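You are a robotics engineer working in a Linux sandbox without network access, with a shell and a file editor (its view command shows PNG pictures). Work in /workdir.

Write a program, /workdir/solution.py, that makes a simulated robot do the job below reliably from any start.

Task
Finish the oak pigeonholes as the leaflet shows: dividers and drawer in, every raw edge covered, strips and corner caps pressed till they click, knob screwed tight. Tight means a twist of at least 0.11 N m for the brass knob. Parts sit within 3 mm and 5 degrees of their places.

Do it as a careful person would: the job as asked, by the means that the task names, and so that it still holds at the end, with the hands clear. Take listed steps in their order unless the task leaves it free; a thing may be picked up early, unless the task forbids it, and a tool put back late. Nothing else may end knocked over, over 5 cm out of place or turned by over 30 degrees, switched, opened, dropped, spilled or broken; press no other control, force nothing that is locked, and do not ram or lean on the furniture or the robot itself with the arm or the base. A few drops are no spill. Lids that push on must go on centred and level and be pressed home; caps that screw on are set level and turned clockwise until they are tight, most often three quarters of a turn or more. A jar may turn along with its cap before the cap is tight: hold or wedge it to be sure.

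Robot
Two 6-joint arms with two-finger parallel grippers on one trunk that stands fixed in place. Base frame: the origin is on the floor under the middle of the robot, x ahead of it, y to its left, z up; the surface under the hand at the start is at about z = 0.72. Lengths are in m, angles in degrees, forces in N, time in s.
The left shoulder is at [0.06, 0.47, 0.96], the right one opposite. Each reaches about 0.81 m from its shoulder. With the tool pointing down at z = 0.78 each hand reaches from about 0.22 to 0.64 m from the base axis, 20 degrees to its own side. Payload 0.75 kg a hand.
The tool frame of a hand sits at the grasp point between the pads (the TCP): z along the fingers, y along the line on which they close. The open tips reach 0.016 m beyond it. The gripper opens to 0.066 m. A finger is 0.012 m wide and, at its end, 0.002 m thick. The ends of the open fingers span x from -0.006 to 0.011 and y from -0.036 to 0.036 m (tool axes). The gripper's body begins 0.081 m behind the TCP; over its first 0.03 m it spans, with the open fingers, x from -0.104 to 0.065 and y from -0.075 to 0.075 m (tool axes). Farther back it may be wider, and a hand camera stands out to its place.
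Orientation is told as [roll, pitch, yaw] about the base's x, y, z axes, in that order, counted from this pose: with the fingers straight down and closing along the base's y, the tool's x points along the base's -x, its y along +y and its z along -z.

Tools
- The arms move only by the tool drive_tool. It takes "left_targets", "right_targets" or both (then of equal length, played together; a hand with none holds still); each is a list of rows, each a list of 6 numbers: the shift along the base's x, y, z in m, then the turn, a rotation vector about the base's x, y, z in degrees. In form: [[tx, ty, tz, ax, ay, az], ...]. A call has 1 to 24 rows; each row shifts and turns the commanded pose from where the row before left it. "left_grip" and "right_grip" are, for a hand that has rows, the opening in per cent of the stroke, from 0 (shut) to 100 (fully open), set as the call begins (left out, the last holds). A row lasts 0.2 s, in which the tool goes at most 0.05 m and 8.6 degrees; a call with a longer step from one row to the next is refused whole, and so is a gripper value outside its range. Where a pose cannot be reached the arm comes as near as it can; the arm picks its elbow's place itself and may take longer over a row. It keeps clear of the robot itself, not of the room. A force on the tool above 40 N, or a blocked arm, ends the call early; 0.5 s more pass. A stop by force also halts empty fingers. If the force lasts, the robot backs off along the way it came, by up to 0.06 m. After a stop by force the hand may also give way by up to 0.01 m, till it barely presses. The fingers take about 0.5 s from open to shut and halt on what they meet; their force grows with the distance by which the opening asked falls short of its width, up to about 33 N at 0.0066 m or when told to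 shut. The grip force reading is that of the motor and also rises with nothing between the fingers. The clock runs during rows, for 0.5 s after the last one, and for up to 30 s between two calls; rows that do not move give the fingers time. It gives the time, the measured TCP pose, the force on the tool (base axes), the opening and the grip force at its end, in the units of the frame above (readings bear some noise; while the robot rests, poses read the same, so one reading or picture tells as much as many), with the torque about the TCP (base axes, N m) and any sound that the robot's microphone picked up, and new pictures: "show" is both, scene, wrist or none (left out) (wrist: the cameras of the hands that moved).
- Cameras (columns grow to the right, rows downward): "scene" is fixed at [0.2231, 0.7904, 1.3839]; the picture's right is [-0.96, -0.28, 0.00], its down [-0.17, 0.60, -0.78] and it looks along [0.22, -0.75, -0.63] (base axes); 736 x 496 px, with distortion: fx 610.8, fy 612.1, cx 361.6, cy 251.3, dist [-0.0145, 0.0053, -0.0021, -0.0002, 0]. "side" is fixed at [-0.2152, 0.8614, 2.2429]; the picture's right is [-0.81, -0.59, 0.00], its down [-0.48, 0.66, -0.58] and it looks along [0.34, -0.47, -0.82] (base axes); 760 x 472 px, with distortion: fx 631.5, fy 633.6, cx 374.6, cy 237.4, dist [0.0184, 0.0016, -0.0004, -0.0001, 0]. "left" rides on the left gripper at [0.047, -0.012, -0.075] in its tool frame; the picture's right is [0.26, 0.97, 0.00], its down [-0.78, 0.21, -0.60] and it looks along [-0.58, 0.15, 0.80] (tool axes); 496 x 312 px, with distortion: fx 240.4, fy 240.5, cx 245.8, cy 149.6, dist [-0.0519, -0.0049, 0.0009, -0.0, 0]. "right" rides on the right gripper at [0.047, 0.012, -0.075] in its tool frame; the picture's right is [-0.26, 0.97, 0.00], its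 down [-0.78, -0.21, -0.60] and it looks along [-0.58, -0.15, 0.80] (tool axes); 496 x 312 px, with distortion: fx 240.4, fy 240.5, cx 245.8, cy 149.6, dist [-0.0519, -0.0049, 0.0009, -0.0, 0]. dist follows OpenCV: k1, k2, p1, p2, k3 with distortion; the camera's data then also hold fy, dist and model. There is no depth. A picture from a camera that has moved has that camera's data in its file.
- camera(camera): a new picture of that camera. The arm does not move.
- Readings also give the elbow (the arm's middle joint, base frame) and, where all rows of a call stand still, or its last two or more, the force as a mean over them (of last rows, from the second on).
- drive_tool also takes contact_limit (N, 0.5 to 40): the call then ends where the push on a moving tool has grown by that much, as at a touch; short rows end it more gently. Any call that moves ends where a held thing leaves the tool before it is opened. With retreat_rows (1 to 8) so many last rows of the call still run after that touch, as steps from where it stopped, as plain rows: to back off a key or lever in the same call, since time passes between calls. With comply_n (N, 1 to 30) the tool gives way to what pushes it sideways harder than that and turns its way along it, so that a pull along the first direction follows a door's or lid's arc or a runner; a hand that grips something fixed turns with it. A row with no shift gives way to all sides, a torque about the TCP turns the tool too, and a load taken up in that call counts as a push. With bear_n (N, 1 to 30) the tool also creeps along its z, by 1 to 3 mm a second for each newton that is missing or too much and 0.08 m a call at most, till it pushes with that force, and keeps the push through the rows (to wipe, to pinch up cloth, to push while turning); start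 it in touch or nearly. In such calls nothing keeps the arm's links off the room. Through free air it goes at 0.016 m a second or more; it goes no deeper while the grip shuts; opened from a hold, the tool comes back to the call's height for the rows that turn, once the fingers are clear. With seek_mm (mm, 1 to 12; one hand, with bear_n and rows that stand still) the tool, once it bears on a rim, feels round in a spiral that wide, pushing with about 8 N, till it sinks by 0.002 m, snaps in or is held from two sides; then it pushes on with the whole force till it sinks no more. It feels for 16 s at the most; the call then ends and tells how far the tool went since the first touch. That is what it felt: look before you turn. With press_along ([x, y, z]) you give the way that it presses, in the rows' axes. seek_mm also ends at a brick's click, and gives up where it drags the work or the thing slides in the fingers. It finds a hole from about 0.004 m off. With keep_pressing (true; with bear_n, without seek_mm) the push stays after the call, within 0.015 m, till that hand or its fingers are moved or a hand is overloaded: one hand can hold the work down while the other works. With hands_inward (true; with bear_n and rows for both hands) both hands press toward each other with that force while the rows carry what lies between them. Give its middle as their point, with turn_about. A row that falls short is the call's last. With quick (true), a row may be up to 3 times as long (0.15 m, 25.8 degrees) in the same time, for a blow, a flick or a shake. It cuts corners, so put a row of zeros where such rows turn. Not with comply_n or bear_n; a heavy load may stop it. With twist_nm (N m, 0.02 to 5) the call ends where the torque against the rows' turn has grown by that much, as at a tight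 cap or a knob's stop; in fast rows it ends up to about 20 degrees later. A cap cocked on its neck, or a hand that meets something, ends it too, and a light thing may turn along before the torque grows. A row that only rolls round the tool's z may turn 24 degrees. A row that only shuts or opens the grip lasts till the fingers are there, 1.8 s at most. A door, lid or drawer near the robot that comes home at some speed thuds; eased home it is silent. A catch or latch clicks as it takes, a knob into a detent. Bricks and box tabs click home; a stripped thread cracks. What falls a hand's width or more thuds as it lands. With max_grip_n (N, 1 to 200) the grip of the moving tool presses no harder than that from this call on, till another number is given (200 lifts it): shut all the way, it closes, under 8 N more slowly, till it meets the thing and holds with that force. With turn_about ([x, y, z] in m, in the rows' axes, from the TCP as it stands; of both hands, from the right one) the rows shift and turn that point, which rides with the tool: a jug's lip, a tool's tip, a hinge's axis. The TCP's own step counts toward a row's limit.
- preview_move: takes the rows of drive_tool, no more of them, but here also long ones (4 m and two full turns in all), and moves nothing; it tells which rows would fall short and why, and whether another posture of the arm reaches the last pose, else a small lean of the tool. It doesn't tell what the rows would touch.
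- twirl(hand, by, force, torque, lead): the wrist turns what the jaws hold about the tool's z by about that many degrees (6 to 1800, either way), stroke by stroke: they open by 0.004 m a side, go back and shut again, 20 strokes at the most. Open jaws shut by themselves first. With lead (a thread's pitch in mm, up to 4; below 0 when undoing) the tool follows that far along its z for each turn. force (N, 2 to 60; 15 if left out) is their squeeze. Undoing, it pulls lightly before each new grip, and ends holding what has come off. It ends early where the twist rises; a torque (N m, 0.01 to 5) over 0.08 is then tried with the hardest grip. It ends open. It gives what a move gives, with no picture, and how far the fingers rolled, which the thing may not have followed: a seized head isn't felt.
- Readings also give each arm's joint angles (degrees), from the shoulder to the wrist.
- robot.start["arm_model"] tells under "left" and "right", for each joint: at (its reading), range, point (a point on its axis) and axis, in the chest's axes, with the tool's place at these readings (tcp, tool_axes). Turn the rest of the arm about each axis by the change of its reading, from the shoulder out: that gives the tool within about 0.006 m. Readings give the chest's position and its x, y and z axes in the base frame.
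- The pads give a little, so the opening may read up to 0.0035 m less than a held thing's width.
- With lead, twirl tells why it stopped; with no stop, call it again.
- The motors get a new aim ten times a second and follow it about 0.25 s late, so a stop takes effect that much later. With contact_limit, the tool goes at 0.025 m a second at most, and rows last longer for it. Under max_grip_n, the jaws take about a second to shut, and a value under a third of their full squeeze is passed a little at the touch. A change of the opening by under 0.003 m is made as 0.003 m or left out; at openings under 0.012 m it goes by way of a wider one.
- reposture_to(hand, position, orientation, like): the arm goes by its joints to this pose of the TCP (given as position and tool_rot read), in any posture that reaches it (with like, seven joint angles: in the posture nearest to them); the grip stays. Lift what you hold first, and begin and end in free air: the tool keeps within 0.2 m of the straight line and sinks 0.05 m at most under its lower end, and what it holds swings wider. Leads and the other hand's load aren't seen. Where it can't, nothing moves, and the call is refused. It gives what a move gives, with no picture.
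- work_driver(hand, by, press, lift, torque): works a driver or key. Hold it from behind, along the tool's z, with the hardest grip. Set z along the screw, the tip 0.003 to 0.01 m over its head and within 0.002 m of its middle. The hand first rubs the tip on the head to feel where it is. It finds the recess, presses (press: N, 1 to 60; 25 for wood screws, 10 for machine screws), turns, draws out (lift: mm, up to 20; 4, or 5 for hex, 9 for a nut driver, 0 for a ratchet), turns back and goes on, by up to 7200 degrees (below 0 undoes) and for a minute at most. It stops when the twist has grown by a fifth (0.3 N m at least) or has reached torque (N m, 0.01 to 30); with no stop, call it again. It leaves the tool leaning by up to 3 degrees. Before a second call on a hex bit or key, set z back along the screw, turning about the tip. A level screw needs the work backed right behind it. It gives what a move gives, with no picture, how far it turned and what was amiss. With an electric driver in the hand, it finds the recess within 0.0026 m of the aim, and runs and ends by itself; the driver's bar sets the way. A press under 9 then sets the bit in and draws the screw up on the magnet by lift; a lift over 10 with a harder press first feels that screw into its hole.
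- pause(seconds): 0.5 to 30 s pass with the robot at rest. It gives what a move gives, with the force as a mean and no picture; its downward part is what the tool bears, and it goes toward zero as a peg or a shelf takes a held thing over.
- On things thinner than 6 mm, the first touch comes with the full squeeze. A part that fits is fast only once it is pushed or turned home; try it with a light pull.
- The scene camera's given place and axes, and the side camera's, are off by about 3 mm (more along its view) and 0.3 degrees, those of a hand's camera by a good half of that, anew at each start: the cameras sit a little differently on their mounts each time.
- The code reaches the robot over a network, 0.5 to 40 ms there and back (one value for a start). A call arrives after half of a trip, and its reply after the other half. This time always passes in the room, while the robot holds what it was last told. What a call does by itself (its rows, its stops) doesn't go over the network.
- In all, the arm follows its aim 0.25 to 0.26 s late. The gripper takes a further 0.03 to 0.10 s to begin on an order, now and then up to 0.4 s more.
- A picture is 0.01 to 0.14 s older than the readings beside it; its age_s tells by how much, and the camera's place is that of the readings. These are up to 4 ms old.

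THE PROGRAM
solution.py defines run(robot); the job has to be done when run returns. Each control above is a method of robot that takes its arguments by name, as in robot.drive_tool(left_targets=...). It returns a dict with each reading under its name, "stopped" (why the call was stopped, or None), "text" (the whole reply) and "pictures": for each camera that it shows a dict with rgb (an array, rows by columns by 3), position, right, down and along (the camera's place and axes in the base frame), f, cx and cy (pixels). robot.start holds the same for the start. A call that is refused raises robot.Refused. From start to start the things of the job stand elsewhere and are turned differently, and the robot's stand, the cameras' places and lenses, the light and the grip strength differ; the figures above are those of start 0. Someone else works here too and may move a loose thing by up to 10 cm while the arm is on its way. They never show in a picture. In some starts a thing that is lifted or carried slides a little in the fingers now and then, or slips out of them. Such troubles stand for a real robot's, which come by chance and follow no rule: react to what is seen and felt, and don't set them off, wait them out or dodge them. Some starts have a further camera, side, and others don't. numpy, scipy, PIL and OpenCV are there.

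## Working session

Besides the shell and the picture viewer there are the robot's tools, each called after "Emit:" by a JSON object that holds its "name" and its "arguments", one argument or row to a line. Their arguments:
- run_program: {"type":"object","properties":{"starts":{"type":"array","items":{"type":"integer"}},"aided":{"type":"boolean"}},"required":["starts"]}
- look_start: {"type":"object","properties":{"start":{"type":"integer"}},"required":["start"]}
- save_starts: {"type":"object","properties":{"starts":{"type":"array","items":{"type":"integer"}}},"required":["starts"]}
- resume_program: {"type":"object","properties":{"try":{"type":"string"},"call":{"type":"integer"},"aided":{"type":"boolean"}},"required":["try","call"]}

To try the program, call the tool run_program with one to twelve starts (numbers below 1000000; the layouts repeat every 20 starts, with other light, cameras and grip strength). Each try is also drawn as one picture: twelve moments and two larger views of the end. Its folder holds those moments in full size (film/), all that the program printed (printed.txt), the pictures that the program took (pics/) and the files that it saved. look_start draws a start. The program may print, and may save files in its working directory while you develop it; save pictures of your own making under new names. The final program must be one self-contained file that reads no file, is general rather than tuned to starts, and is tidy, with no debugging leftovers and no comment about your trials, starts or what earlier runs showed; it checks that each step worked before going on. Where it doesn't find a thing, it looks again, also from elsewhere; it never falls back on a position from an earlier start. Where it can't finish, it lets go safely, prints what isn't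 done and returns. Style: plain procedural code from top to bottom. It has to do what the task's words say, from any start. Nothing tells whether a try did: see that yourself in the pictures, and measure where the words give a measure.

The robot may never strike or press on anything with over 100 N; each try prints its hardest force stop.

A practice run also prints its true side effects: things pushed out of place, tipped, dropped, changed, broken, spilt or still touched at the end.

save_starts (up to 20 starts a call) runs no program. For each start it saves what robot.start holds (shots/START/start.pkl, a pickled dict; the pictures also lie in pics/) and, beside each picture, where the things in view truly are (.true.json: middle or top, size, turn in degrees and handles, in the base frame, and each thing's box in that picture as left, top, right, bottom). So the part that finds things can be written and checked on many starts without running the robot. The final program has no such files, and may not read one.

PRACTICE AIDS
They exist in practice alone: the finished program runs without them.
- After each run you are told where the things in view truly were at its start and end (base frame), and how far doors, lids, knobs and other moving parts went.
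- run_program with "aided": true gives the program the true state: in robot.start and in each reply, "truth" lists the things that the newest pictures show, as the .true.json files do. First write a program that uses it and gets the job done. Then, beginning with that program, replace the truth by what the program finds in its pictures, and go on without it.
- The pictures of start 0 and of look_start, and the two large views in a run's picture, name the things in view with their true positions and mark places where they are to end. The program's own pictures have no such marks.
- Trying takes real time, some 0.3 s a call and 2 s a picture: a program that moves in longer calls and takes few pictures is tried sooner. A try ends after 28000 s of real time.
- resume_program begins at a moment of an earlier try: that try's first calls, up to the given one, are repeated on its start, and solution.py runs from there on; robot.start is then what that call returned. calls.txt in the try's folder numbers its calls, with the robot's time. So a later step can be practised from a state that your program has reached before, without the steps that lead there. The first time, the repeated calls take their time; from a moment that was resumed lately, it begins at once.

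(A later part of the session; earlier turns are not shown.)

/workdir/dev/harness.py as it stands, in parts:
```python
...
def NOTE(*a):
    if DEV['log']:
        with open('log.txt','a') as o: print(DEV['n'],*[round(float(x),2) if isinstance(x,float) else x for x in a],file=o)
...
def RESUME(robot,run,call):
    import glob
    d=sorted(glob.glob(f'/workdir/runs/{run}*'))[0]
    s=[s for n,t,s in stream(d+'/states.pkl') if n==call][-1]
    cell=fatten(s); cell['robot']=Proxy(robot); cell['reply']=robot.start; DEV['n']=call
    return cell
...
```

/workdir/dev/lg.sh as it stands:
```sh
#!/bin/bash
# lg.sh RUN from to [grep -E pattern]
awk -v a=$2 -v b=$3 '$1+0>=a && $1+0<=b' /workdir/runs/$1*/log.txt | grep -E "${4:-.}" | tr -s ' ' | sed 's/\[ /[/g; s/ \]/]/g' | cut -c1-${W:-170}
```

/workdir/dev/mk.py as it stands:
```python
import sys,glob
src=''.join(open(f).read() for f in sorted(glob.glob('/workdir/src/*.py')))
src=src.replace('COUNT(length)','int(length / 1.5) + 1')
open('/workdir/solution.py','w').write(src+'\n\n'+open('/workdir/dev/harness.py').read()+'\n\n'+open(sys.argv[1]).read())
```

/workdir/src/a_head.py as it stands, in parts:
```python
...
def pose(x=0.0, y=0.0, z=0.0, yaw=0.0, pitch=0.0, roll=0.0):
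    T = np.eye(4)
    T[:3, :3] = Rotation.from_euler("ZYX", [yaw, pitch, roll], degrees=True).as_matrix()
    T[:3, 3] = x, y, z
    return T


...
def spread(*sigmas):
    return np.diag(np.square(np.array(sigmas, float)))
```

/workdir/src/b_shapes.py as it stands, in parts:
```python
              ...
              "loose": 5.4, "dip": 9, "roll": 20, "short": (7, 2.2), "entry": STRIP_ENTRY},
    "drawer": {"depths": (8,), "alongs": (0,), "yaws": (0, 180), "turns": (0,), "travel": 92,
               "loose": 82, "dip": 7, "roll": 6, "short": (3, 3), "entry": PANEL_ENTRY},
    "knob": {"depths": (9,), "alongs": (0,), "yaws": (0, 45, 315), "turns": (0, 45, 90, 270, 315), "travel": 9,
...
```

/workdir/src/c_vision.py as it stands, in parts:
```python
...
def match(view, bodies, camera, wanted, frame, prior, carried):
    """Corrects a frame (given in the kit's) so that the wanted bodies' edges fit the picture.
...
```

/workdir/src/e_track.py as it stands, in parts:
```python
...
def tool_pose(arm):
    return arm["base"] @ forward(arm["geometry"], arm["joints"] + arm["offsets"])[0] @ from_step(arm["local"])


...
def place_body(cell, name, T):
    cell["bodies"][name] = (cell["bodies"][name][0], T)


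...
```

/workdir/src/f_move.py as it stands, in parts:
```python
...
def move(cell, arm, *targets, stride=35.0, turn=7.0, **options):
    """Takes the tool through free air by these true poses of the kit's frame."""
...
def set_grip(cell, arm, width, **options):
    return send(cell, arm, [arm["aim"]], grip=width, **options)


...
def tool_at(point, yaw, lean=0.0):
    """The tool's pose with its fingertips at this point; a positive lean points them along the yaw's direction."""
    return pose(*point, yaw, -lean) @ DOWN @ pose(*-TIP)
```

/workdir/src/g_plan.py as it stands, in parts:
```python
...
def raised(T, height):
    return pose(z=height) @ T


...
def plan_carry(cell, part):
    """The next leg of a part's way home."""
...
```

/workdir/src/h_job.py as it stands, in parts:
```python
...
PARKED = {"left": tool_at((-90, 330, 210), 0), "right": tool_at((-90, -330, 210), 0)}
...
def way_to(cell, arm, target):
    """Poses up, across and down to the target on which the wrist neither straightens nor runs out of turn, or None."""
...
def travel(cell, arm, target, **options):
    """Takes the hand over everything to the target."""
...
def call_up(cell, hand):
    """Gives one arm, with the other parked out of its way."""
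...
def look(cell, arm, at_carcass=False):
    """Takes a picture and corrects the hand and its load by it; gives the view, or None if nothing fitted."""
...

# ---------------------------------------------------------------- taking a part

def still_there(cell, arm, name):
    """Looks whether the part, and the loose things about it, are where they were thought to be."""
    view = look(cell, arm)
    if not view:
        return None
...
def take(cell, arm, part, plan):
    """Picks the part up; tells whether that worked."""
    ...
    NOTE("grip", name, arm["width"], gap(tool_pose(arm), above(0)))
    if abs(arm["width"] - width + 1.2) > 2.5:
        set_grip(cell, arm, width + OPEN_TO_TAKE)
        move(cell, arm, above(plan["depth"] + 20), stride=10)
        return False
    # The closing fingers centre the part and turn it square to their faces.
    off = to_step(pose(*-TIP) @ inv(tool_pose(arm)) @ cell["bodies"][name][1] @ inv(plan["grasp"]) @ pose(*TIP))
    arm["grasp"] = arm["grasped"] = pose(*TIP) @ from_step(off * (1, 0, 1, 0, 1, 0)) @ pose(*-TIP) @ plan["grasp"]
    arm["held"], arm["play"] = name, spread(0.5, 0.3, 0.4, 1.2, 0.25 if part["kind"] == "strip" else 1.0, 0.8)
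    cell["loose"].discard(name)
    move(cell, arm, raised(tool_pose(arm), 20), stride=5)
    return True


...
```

```bash
cd /workdir; cat > tmp/c3.py <<'E'
import re,glob,numpy as np,collections,sys
for d in sorted(glob.glob('runs/021*')+glob.glob('runs/029*')):
    out=[];first=False
    for l in open(d+'/log.txt'):
        m=re.match(r'\d+ grip ([a-z ]+) ([\d.]+) \[(.*)\]',l)
        if m: k=m[1].split()[-1]; first=True
        if 'left the tool' in l and first: out.append(k[0].upper()+':DROP'); first=False
        if ' held ' in l and first and '|' in l:
            g=re.findall(r'\[([^\]]*)\] (\d+) (\d+)',l); f=np.array(g[1][0].split(),float)
            out.append(f"{k[0]}:{f[2]:.0f}"+('!' if int(g[1][1])<.45*int(g[1][2]) else '')); first=False
    print(d[-11:],' '.join(out))
E
python3 tmp/c3.py
```

```text
021_start26 u:1 u:0 u:0 d:0 d:-0 d:0 d:1 c:2 c:-0 c:1 c:0! c:0 c:2 s:0 s:-1 s:-1 s:0 s:-1 s:-1 s:1 s:-1! s:0 s:-2 s:-3 d:-0 k:-1
021_start27 u:0 u:0 u:0 d:5 d:0 d:-0 d:-0 c:-0 c:-0 c:-0 c:-1 c:0 s:0 s:-0 s:-1 S:DROP
021_start28 u:0 u:0 u:0 d:0 d:-0 d:0 d:0 c:-1
021_start29 u:0 u:0 u:0
021_start30 u:-0 u:0 u:0 d:1 d:-0 d:-1 d:-0 c:2 c:-0 c:1 c:-0 c:2 c:-1 s:0 s:-0 s:-1 s:0 s:-1 s:-1
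021_start31 u:1 u:0 u:0 d:0 d:-0 d:-0 d:1 c:3 c:-0 c:1 c:-0 c:1 c:-0 s:1 s:-0 s:-1 s:1 S:DROP
021_start32 u:0 u:1 u:0 d:0 d:0 d:-0 d:0 d:0 c:-0
021_start33 u:0 u:0 u:0 d:0 d:0 d:-0 d:-0 c:-1 c:-1 c:-1 c:-0 c:-1 c:-0 s:1 s:0 s:0 s:1 s:-1 s:-1 s:0 s:-2 s:0 s:-2 s:-2 d:-0 k:-2
029_start34 u:0 u:0 u:0
029_start35 u:0 u:0 u:0 d:0 d:0 d:-0 d:0 c:-0 c:0 c:-0 c:1 c:-0 s:1 s:-0 s:1 s:2! s:0 s:-0 s:1 s:-0 s:1 s:-1 s:1 D:DROP
029_start36 u:1 u:18 u:1 d:0!
029_start37 u:3 u:-0 u:0 d:0 d:4 d:4 d:0 c:-1 c:-0 c:-1 c:1 c:0 s:-1 s:3 s:2 s:1 s:0 s:-1 s:-0 s:-0 s:1 s:-0 s:-0 d:0 k:-2
029_start38 u:0 u:4 u:0 d:1 d:-0 d:0 d:0 c:1 c:-0 c:-0 c:-0 c:1 s:1 s:-0 s:0 s:2 s:0 s:0 s:1 s:-0 s:-1 S:DROP
029_start39 u:1 u:0 u:0 d:1 d:0 d:-0 d:0 c:2 c:0 c:-1 c:-0 c:0 s:1 s:1 s:-1 s:0 s:1 s:-1 s:1 s:2 s:-1 s:1 s:-0 s:0 d:-0 k:-2
029_start40 u:0 u:-0 u:0 d:0 d:0 d:-0 d:0 c:0 c:-0 c:-1 c:0 c:0 s:0 s:0 s:1 s:0! s:1 s:-1 s:-0 s:0 s:1 s:-0 s:1 d:-0 k:-2
029_start41 u:1 u:0 u:1 d:1 d:-1 d:-0 d:0 c:-1 c:-1 c:-0 c:-0 c:-0 s:1 s:-0 s:1 s:0 s:-0 s:-1 s:1 s:0 s:0 s:-1 s:-0 d:-0 k:-2
```

```bash
cd /workdir; python3 - <<'E'
s=open('src/b_shapes.py').read()
s=s.replace('''"drawer": {"depths": (8,), "alongs": (0,), "yaws": (0, 180), "turns": (0,), "travel": 92,
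               "loose": 82,''','''"drawer": {"depths": (28,), "alongs": (0,), "yaws": (0, 180), "turns": (0,), "travel": 92,
               "loose": 62,''')
open('src/b_shapes.py','w').write(s)
s=open('src/h_job.py').read()
s=s.replace('''spread(0.5, 0.3, 0.4, 1.2, 0.25 if part["kind"] == "strip" else 1.0, 0.8)''','''spread(*GRASP_PLAY.get(part["kind"], GRASP_PLAY[None]))''')
s=s.replace('''# ---------------------------------------------------------------- taking a part
''','''# ---------------------------------------------------------------- taking a part

GRASP_PLAY = {None: (0.5, 0.3, 0.4, 1.2, 1.0, 0.8), "strip": (0.5, 0.3, 0.4, 1.2, 0.25, 0.8),
              "drawer": (0.5, 0.7, 0.4, 3.0, 1.0, 0.8)}

''')
open('src/h_job.py','w').write(s)
E
cat > tmp/k7.py <<'E'
def run(robot):
    cell=RESUME(robot,'021_start31',432)
    for name,h,toward in (('left upright strip',110,0),('right wall strip',120,60),('left divider strip',110,0),('right divider strip',60,0),('middle divider strip',125,70),('right upright strip',125,250)):
        part=cell['parts'][name]
        try:
            plan=plan_carry(cell,part); arm=call_up(cell,plan['hand'])
            def still(*a): look(cell,arm); return True
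            globals()['still_there']=still
            if not take(cell,arm,part,plan): NOTE('no take',name); continue
            T=raised(tool_pose(arm),h-20); move(cell,arm,T,pose(0,toward,0)@T)
            arm['held']=None; x,y,_=tool_pose(arm)[:3,3]
            set_grip(cell,arm,66); place_body(cell,name,pose(0,0,-500))
            NOTE('DROPPED',name,x,y)
            for dx,dy,yaw,H in ((-50,0,0,150),(-110,0,0,135),(-40,50,-50,135),(-40,-50,50,135)):
                spot=tool_at((max(x+dx,-170),y+dy,H+60*(y>-200)),yaw)
                if way_to(cell,arm,spot): travel(cell,arm,spot); look(cell,arm)
        except Trouble as e: NOTE('TROUBLE',name,e)
    travel(cell,arm,PARKED['right']); cell['robot'].camera(camera='scene')
E
python3 dev/mk.py tmp/k7.py
```

```text
(no output)
```

Emit:
{"name": "resume_program", "arguments": {
  "try": "021_start31",
  "call": 432
}}

```text
start 31: the program ran to its end; ended at 931 s after 118 calls; force stops 0; side effects: none; picture: runs/033_start31/film.png
truly, at the start (base frame, m): upright divider middle [0.503, 0.375, 0.768], turned -90.0 degrees; upright divider middle [0.503, 0.325, 0.768], turned -90.0 degrees; short divider middle [0.558, 0.275, 0.768], turned 0.0 degrees; short divider middle [0.448, 0.275, 0.768], turned 0.0 degrees; short divider middle [0.558, 0.225, 0.768], turned 0.0 degrees; little drawer middle [0.443, 0.21, 0.784], turned 0.0 degrees; corner cap middle [0.338, 0.375, 0.739], turned -90.0 degrees; corner cap middle [0.338, 0.333, 0.739], turned -90.0 degrees; corner cap middle [0.338, 0.291, 0.739], turned -90.0 degrees; corner cap middle [0.338, 0.249, 0.739], turned -90.0 degrees; long edge strip middle [0.448, -0.22, 0.747], turned 0.0 degrees; medium edge strip middle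 [0.398, -0.298, 0.747], turned -90.0 degrees; medium edge strip middle [0.398, -0.376, 0.747], turned -90.0 degrees; long edge strip middle [0.448, -0.259, 0.747], turned 0.0 degrees; medium edge strip middle [0.398, -0.337, 0.747], turned -90.0 degrees; medium edge strip middle [0.398, -0.415, 0.747], turned -90.0 degrees
truly, at the end (base frame, m): upright divider middle [0.452, 0.033, 0.786], turned -90.0 degrees; upright divider middle [0.452, -0.062, 0.786], turned 90.0 degrees; short divider middle [0.419, -0.015, 0.786], turned -90.0 degrees; short divider middle [0.484, 0.08, 0.786], turned 90.0 degrees; short divider middle [0.484, -0.11, 0.786], turned -90.0 degrees; little drawer middle [0.443, 0.21, 0.784], turned 0.0 degrees; corner cap middle [0.554, -0.157, 0.829], turned 90.0 degrees; corner cap middle [0.35, -0.157, 0.829], turned 180.0 degrees; corner cap middle [0.554, 0.128, 0.829], turned -90.0 degrees; corner cap middle [0.35, 0.128, 0.829], turned -180.0 degrees; long edge strip middle [0.35, -0.015, 0.829], turned 90.0 degrees; medium edge strip middle [0.452, 0.128, 0.829], turned -90.0 degrees; medium edge strip middle [0.401, -0.128, 0.839], turned -90.0 degrees; long edge strip middle [0.554, -0.015, 0.829], turned 90.0 degrees; medium edge strip middle [0.397, -0.337, 0.747], turned -90.0 degrees; medium edge strip middle [0.392, -0.349, 0.746], turned -90.0 degrees
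```

```bash
cd /workdir; W=120 dev/lg.sh 033 0 900 'DROP|TROUB|no take|\*\*\*| hand ' | cut -c1-90
```

```text
435 hand right [1.1 0.97 -2.58 -0.04 -0.1 0.11] 193 291 
437 hand right [0.7 -0.94 -0.43 -0.11 -0.18 -0.3] 262 376 
439 hand right [0.1 -0.59 -0.06 -0.14 -0.02 -0.03] 201 340 
444 *** drive_tool ['heard: thud']
444 DROPPED left upright strip -69.47 -321.99
446 hand right [0.74 0.81 -1.06 -0.15 -0.05 -0.21] 331 513 
448 hand right [0.72 0.95 0.45 -0.03 -0.1 -0.15] 321 502 
450 hand right [0.2 -0.06 -1.5 0. -0.03 -0.06] 281 420 
452 hand right [0.05 0.54 1.87 0.15 -0.23 -0.07] 396 728 
454 hand right [0.28 0.22 -1.22 -0.1 -0.08 -0.01] 138 248 
456 hand right [-1.3 -0.24 -0.47 0.15 0.03 -0.04] 90 182 
458 hand right [-0.12 -0.03 -0.3 0.09 0.01 -0.05] 59 151 BAD
463 *** drive_tool ['heard: thud']
463 DROPPED right wall strip -54.9 -339.59
465 hand right [0.96 -0.87 0.43 -0.2 -0.03 0.06] 200 444 
467 hand right [0.15 0.7 1.43 0.01 -0.01 -0.19] 210 463 
469 hand right [0.37 0. -2.53 -0.12 -0.07 -0.12] 220 445 
471 hand right [0.79 0.41 2.76 0.05 -0.17 0.08] 478 720 
473 hand right [-1.2 0.16 1.25 0. 0.06 -0.07] 109 147 
475 hand right [-1.03 -0.43 0.67 -0.02 0.09 0.14] 103 227 
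477 hand right [-0. 0.35 -0.29 -0. 0.05 0.11] 129 287 BAD
481 DROPPED left divider strip 112.27 -281.82
483 hand right [-0.34 -0.58 0.92 -0.04 0. -0.1] 181 353 
485 hand right [-0.54 -0.12 0.43 -0.01 0.04 -0.07] 201 472 BAD
487 hand right [0.07 0.65 0.82 -0. 0.1 -0.06] 249 536 
489 hand right [0.44 0.5 -1.59 -0.03 -0.03 0.15] 206 314 
491 hand right [-0.18 0.25 0.1 -0.01 0.04 -0.06] 58 99 
493 hand right [0.49 -0.5 0.61 0. 0.01 -0.05] 68 158 BAD
495 hand right [0.35 -0.47 0.38 -0.03 0.05 0.04] 70 154 
501 DROPPED right divider strip 110.81 -360.39
503 hand right [-0. 0.3 -0.83 0.06 0.15 0.14] 81 186 BAD
505 hand right [1.09 -0.36 -0.53 0.06 -0.06 0.32] 129 312 BAD
507 hand right [0.01 -0.03 0.4 0.08 0.1 -0.06] 188 358 
509 hand right [0.78 0.27 -0.3 0.03 -0.02 0.16] 150 292 
511 hand right [-0.19 0.12 -0.15 -0.01 -0.01 -0.03] 33 106 BAD
513 hand right [1.94 -0.5 -0.01 0. 0. -0.09] 79 213 BAD
515 hand right [-0.05 0.76 -1.53 -0. 0.1 -0.] 100 222 
520 DROPPED middle divider strip 110.53 -252.27
522 hand right [1.19 -0.11 -1.36 0.07 0.18 -0.39] 197 409 
524 hand right [0.47 0.81 -0.18 0.02 -0.09 0.1] 259 555 
526 hand right [-2.28 2.25 3.75 0.09 0.34 -0.03] 245 575 BAD
528 hand right [-0.1 0.82 -0.49 -0. -0.16 0.21] 186 347 
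530 hand right [1.03 -1.18 0.86 -0.02 -0.03 -0.11] 141 330 BAD
532 hand right [-0.23 -1.41 -1.33 0.03 -0.26 -0.06] 130 271 
534 hand right [-0.01 -0.03 -0.2 0.06 0.05 -0.01] 111 302 BAD
540 DROPPED right upright strip -53.58 -103.73
542 hand right [-2.49 0.89 1.82 -0.09 0.06 -0.2] 791 1177 
544 hand right [-0.76 -0.47 0.24 -0.09 0.06 -0.14] 766 1021 
546 hand right [1.1 2.33 1.23 0.26 -0.08 -0.04] 760 948 
548 hand right [-0.81 0.65 -0.91 0.22 -0.09 -0.18] 781 1137 
```

```bash
cd /workdir; ls; ls src dev tmp | head -150; wc -l src/*.py
```

```text
dev
old
pics
runs
shots
solution.py
src
start0
tmp
dev:
__pycache__
ba.py
base.py
common.py
harness.py
kitp.py
lg.sh
lib0.py
mk.py
mont.py
view.py

src:
a_head.py
b_paint.py
b_shapes.py
c_vision.py
c_wsearch.py
d_kin.py
e_track.py
f_move.py
g_plan.py
h_job.py

tmp:
a.py
b.py
ba.pkl
bench.py
c.py
c1.py
c2.py
c3.py
cams.pkl
d.py
e.py
e1.py
e2.py
e3.py
e4.py
e5.py
e6.py
e7.py
e8.py
f.py
g.py
h.py
i.py
j1.py
j2.py
j3.py
k1.py
k2.py
k3.py
k4.py
k5.py
k6.py
k7.py
l1.png
l2.png
m.png
m0.png
m1.png
m12.png
m16.png
m2.png
m3.png
m4.png
m8.png
p.py
q.py
r.png
r2.py
r3.py
reach.py
show.py
t1.py
v.py
z.png
   67 src/a_head.py
   65 src/b_paint.py
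  146 src/b_shapes.py
  237 src/c_vision.py
   67 src/c_wsearch.py
   76 src/d_kin.py
  160 src/e_track.py
  116 src/f_move.py
  113 src/g_plan.py
  511 src/h_job.py
 1558 total
```

```bash
cd /workdir; cat src/a_head.py src/b_paint.py src/b_shapes.py
```

```text
"""Assembles the oak pigeonholes with two arms, guided by the hand cameras.

Lengths are in mm and poses are 4 x 4 matrices.  The kit frame lies on the
packing board under the middle of the carcass: x toward the carcass's TOP,
z up.  Each picture is matched against a drawing of the kit, which tells where
the camera and the part in the fingers really are.
"""
from itertools import product

import cv2
import numpy as np
from scipy import ndimage
from scipy.spatial.transform import Rotation


class Trouble(Exception):
    """A step did not work."""


class Slipped(Trouble):
    """The part has left the fingers."""


# ---------------------------------------------------------------- poses

def pose(x=0.0, y=0.0, z=0.0, yaw=0.0, pitch=0.0, roll=0.0):
    T = np.eye(4)
    T[:3, :3] = Rotation.from_euler("ZYX", [yaw, pitch, roll], degrees=True).as_matrix()
    T[:3, 3] = x, y, z
    return T


def inv(T):
    out = np.eye(4)
    out[:3, :3] = T[:3, :3].T
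    out[:3, 3] = -T[:3, :3].T @ T[:3, 3]
    return out


def apply(T, points):
    return np.asarray(points, float) @ T[:3, :3].T + T[:3, 3]


def from_step(v):
    """The pose of a shift (mm) and a rotation vector (degrees)."""
    T = np.eye(4)
    T[:3, :3] = Rotation.from_rotvec(np.radians(v[3:6])).as_matrix()
    T[:3, 3] = v[:3]
    return T


def to_step(T):
    return np.r_[T[:3, 3], np.degrees(Rotation.from_matrix(T[:3, :3]).as_rotvec())]


def step_map(T):
    """Turns a small step in the frame T into the same step in T's parent frame."""
    R = T[:3, :3]
    A = np.zeros((6, 6))
    A[:3, :3] = A[3:, 3:] = R
    A[:3, 3:] = np.radians(np.cross(T[:3, 3], R.T).T)
    return A


def spread(*sigmas):
    return np.diag(np.square(np.array(sigmas, float)))


# ---------------------------------------------------------------- paints and shapes

(NOTHING, ROBOT, TABLE, BOARD, BOARD_SIDE, BRACKET, REST, OAK, RAW, RAW_SIDE, SLOT, HOLE, WHITE, LABEL,
 STRIP, STRIP_SIDE, BRASS, BRASS_SIDE, FRONT, GREY, INSIDE) = range(21)
COLOURS = np.array([(133, 114, 90), (30, 28, 26), (124, 89, 59), (131, 98, 66), (101, 70, 43), (117, 83, 54),
                    (46, 30, 16), (68, 44, 26), (181, 139, 93), (112, 80, 50), (90, 62, 36), (38, 22, 10),
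                    (184, 160, 137), (209, 171, 102), (105, 67, 42), (54, 32, 15), (139, 92, 24), (103, 60, 10),
                    (127, 88, 58), (135, 112, 93), (74, 62, 50)], float)
COLOUR_AXES = np.array([(0.33, 0.34, 0.33), (2.0, -2.0, 0.0), (0.5, 0.5, -1.0)])
BRASSES, VENEERS = (BRASS, BRASS_SIDE), (STRIP, STRIP_SIDE)
MIN_CONTRAST, MIN_HUE_CONTRAST = 0.3, 0.2
EDGE_WORTH = 0.5


def block(a, b, paints, cuts=(), radius=0.0):
    """A box between two corners, with the paints of its x, y and z faces and the boxes cut out of it."""
    cuts = [(np.minimum(p, q), np.maximum(p, q), np.array(inner)) for p, q, inner in cuts]
    return np.minimum(a, b), np.maximum(a, b), np.array(paints), cuts, radius


def drum(top, radius, height, paints, rounded=0.0):
    """An upright cylinder under the middle of its top, with the paints of its wall and its top."""
    return np.array(top, float), radius, height, paints, rounded


def box_lines(corners, radius):
    for axis in range(3):
        u, v = (axis + 1) % 3, (axis + 2) % 3
        length = corners[1, axis] - corners[0, axis]
        if not 2 * radius + 1 < length < 2000:
            continue
        count = int(length / 1.5) + 1
        for i, j in ((0, 0), (0, 1), (1, 0), (1, 1)):
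            points = np.zeros((count, 3))
            points[:, u], points[:, v] = corners[i, u], corners[j, v]
            points[:, axis] = corners[0, axis] + radius + (np.arange(count) + 0.5) / count * (length - 2 * radius)
            faces = [np.eye(3)[u] * (2 * i - 1), np.eye(3)[v] * (2 * j - 1)]
            yield (points, np.tile(np.eye(3)[axis] * length / count, (count, 1)), np.tile(faces, (count, 1, 1)),
                   np.full(count, radius))


def drum_lines(top, radius, height, _, rounded):
    angle = np.arange(48) * np.pi / 24
    out, up = np.c_[np.cos(angle), np.sin(angle), 0 * angle], np.tile([0.0, 0.0, 1.0], (48, 1))
    for drop, way in {0: 1, height: -1}.items():
        yield (top + radius * out - drop * up, np.cross(up, out) * radius * np.pi / 24, np.stack([out, way * up], 1),
               np.full(48, rounded))
    for drop in np.arange(rounded + 0.75, height - rounded, 1.5):
        yield top + radius * out - drop * up, up, np.stack([out, out], 1), np.zeros(48)


def make_shape(blocks, drums=(), solids=None):
    """A rigid shape of blocks and drums, with points along all its edges and the boxes that a hand must avoid."""
    if solids is None:
        solids = [one[:2] for one in blocks] + [(top - (r, r, h), top + (r, r, 0)) for top, r, h, _, _ in drums if h]
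    boxes = {}
    for lo, hi, _, cuts, radius in blocks:
        boxes[tuple(lo), tuple(hi)] = radius
        boxes.update({(tuple(p), tuple(q)): 0.0 for p, q, _ in cuts})
    lines = [line for corners, radius in boxes.items() for line in box_lines(np.array(corners, float), radius)]
    lines += [line for one in drums for line in drum_lines(*one)]
    points, steps, faces, radii = (np.concatenate(column) for column in zip(*lines))
    return {"blocks": blocks, "drums": drums, "points": points, "steps": steps, "faces": faces, "radii": radii,
            "lottery": np.arange(len(points)) * 0.618034 % 1, "solids": [np.sort(box, 0) for box in solids]}


# ---------------------------------------------------------------- the drawing of the kit

TABLE_TOP = 720.0
RIM = 90.0
STRIP_HEAD = 8.0
SIDES = [(s, t) for s in (-1, 1) for t in (-1, 1)]


def carcass_shape():
    groove, slot, cuts = [RAW_SIDE, RAW_SIDE, WHITE], [SLOT] * 3, []
    for s, t in SIDES:
        cuts.append(((s * 94, t * 47.5 - 8.5, 6), (s * 97, t * 47.5 + 8.5, RIM), groove))
        cuts.append(((t * 32 - 6.5, s * 134.45, 6), (t * 32 + 6.5, s * 137.45, RIM), groove))
    for s in (-1, 1):
        cuts.append(((s * 102 - 2.5, -122.5, RIM - 9), (s * 102 + 2.5, 122.5, RIM), slot))
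        cuts.append(((-82, s * 142.45 - 2.5, RIM - 9), (82, s * 142.45 + 2.5, RIM), slot))
    hollow = ((-94, -134.45, 6), (94, 134.45, RIM), [OAK, OAK, WHITE])
    walls = [((s * x, s * y, 0), (s * 110, s * 150.45, RIM)) for s in (-1, 1) for x, y in ((94, -150), (-110, 134.45))]
    return make_shape([block((-110, -150.45, 0), (110, 150.45, RIM), [OAK, OAK, RAW], cuts + [hollow] + cuts[:8]),
                       block((25, -25, 6), (75, 25, 6.1), [LABEL] * 3)],
                      [drum((s * 102, t * 142.45, RIM), 3.4, 0, [HOLE] * 2) for s, t in SIDES], walls)


def divider_shape(length, thickness, slot, grooved):
    y = thickness / 2
    cuts = [((t * 32 - 6.5, s * y, -84), (t * 32 + 6.5, s * (y - 3), 0), [RAW_SIDE] * 3) for s, t in SIDES if grooved]
    cuts.append(((-slot / 2, -2.5, -9), (slot / 2, 2.5, 0), [SLOT] * 3))
    return make_shape([block((-length / 2, -y, -84), (length / 2, y, 0), [RAW_SIDE, OAK, RAW], cuts)])


def strip_shape(length, width):
    return make_shape([block((-length / 2, -width / 2, -STRIP_HEAD), (length / 2, width / 2, 0),
                             [STRIP_SIDE, STRIP_SIDE, STRIP], radius=1.0)])


def cap_shape():
    return make_shape([block((-8, -8, -10), (8, 8, 0), [BRASS_SIDE, BRASS_SIDE, BRASS], radius=1.7)])


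def drawer_shape():
    hollow = ((-34.5, -23, -88), (34.5, 27, -16), [INSIDE] * 3)
    return make_shape([block((-38.5, -27, -12), (38.5, 27, 0), [OAK, OAK, FRONT], radius=0.5),
                       block((-38.4, -26.9, -92), (38.4, 26.9, -12), [GREY] * 3, [hollow])],
                      [drum((0, 0, 0), 3.2, 0, [HOLE] * 2)])


def knob_shape():
    return make_shape([], [drum((0, 0, 0), 12, 10.5, [BRASS_SIDE, BRASS], 1.0),
                           drum((0, 0, -10.5), 5, 9, [BRASS_SIDE] * 2), drum((0, 0, -19.5), 8, 2, [BRASS_SIDE] * 2)])


def board_shape(parts):
    blocks = [block((-175, -430, -18), (175, 430, 0), [BOARD_SIDE, BOARD_SIDE, BOARD]),
              block((-180, -3000, -40), (3000, 3000, -18), [TABLE] * 3)]
    for s, t in SIDES:
        corner = (s * 122.8, t * 163.2, 0)
        blocks.append(block(corner, (s * 81.4, t * 151.9, 12), [RAW_SIDE, RAW_SIDE, BRACKET]))
        blocks.append(block(corner, (s * 111.5, t * 121.8, 12), [RAW_SIDE, RAW_SIDE, BRACKET]))
    for part in parts:
        if part["kind"] == "strip":
            (x, y, top), reach = part["nest"][:3, 3], np.array(part["size"]) / 2 - 3
            blocks.append(block(np.r_[(x, y) - reach, 0], np.r_[(x, y) + reach, top - STRIP_HEAD], [REST] * 3))
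    holes = [drum(part["nest"][:3, 3] * (1, 1, 0), 3.4, 0, [HOLE] * 2) for part in parts
             if part["kind"] in ("cap", "knob")]
    return make_shape(blocks, holes)


def kit_parts():
    """The parts in the leaflet's order.

    A part's origin is the middle of its top and its length lies along x.  Its
    foot (length, width, depth under the top) is what goes into the carcass,
    its nest is where it is packed and its home is where it belongs.
    """
    parts = {}

    def add(name, kind, size, foot, shape, nest, home):
        parts[name] = {"name": name, "kind": kind, "size": size, "foot": foot, "shape": shape, "nest": nest,
                       "home": home, **HANDLING[kind]}

    upright, short = divider_shape(192.8, 16, 164, True), divider_shape(83.7, 12, 55, False)
    for name, y, home in (("left upright", 390, 47.5), ("right upright", 340, -47.5)):
        add(name, "divider", (192.8, 16), (192.8, 16, 84), upright, pose(50, y, 72), pose(0, home, RIM))
    for name, nest, home in (("middle divider", (105, 290), (-32, 0)), ("right divider", (105, 240), (32, -94.95)),
                             ("left divider", (-5, 290), (32, 94.95))):
        add(name, "divider", (83.7, 12), (83.7, 12, 84), short, pose(*nest, 72), pose(*home, RIM, 90))
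    corners = {"far right": (1, -1), "near right": (-1, -1), "far left": (1, 1), "near left": (-1, 1)}
    for i, (corner, (s, t)) in enumerate(corners.items()):
        add(corner + " cap", "cap", (16, 16), (0, 6, 18), cap_shape(), pose(-115, 390 - 42 * i, 10),
            pose(s * 102, t * 142.45, RIM + 10))
    top = RIM + STRIP_HEAD
    for i, (wall, s) in enumerate({"far": 1, "near": -1}.items()):
        add(wall + " strip", "strip", (268, 16), (244, 4, 14), strip_shape(268, 16), pose(-5, -244 + 39 * i, 16),
            pose(s * 102, 0, top, 90))
    walls = {"left wall": 142.45, "left upright": 47.5, "right upright": -47.5, "right wall": -142.45}
    for i, (wall, y) in enumerate(walls.items()):
        add(wall + " strip", "strip", (187, 16), (163, 4, 14), strip_shape(187, 16), pose(-55, -283 - 39 * i, 16),
            pose(0, y, top))
    for i, divider in enumerate(["left divider", "middle divider", "right divider"]):
        add(divider + " strip", "strip", (78, 12), (54, 4, 14), strip_shape(78, 12), pose(110, -283 - 39 * i, 16),
            parts[divider]["home"] @ pose(z=STRIP_HEAD))
    add("drawer", "drawer", (77, 54), (76.8, 53.8, 92), drawer_shape(), pose(-10, 225, 92), pose(-66, 0, top, -90))
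    add("knob", "knob", (24, 24), (0, 5.5, 30.5), knob_shape(), pose(-115, 215, 21.5), pose(-66, 0, top + 21.5))
    return parts


def kit_bodies(parts):
    """The shapes of the kit as it is packed, with their poses."""
    bodies = {"board": (board_shape(parts.values()), pose()), "carcass": (carcass_shape(), pose())}
    bodies.update({name: (part["shape"], part["nest"]) for name, part in parts.items()})
    return bodies


# How each kind of part is handled.
#   depths, alongs, yaws: how far below its top, where along its length and which ways round it may be gripped
#   turns: which ways round it may sit
#   travel, loose: how deep its foot goes in, and how far of that it is simply lowered
#   dip, roll: how it is tilted as it enters (mm from end to end, degrees)
#   short: how far from the end and from the side of the hole its leading corner comes down
#   entry: that corner's way in; each stage is x, y (None: still short), z, the shares of dip and roll, and the push
MIDDLING = np.linspace(-0.24, 0.24, 9)
PANEL_ENTRY = [(None, None, -2.5, 1, 1, (0, 0, 0)), (1.2, None, -2.5, 1, 1, (0.4, 0, 0)),
               (1.2, None, -3, 0, 1, (0.4, 0, -0.5)), (0.8, 0.8, -3.5, 0, 1, (0, 0.6, -0.5)),
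               (0, 0.2, -5, 0, 0, (0, 0, -1.3))]
STRIP_ENTRY = [(None, None, -2, 1, 1, (0, 0, -2)), (None, 1, -3.8, 1, 1, (0, 1, -3)),
               (None, 0.5, -5.6, 1, 0, (0, 0.6, -3)), (None, -1.2, -5.6, 1, 0, (0, -0.8, -3)),
               (2, 0.3, -5.6, 0.8, 0, (1.4, 0, -3)), (1.5, 0, -5.4, 0, 0, (1.2, 0, -3))]
CAP_ENTRY = [(None, None, -1.5, 1, 1, (0, 0, -1)), (None, 0.8, -2.5, 0, 1, (0, 0.6, -1.5)),
             (0, 0.2, -5, 0, 0, (0, 0, -1.3))]
KNOB_ENTRY = [(None, None, -1.2, 1, 1, (0, 0, -1)), (None, 0.8, -2.2, 0, 1, (0, 0.6, -1.5)),
              (0, 0.2, -2.5, 0, 0, (0, 0, -1.3))]
HANDLING = {
    "divider": {"depths": (36, 29, 22), "alongs": MIDDLING, "yaws": (0, 180), "turns": (0, 180), "travel": 84,
                "loose": 84, "dip": 7, "roll": 20, "short": (2.5, 3), "entry": PANEL_ENTRY},
    "cap": {"depths": (7.7,), "alongs": (0,), "yaws": (0, 90, 180, 270), "turns": (0, 90, 180, 270), "travel": 8,
            "loose": 7, "dip": 0, "roll": 20, "short": (0, 1.4), "entry": CAP_ENTRY},
    "strip": {"depths": (6.4,), "alongs": (0, 0.04, -0.04, 0.08, -0.08), "yaws": (0, 180), "turns": (0, 180), "travel": 6,
              "loose": 5.4, "dip": 9, "roll": 20, "short": (7, 2.2), "entry": STRIP_ENTRY},
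    "drawer": {"depths": (28,), "alongs": (0,), "yaws": (0, 180), "turns": (0,), "travel": 92,
               "loose": 62, "dip": 7, "roll": 6, "short": (3, 3), "entry": PANEL_ENTRY},
    "knob": {"depths": (9,), "alongs": (0,), "yaws": (0, 45, 315), "turns": (0, 45, 90, 270, 315), "travel": 9,
             "loose": 3, "dip": 0, "roll": 18, "short": (0, 1), "entry": KNOB_ENTRY},
}
CLICKING = ("cap", "strip")
```

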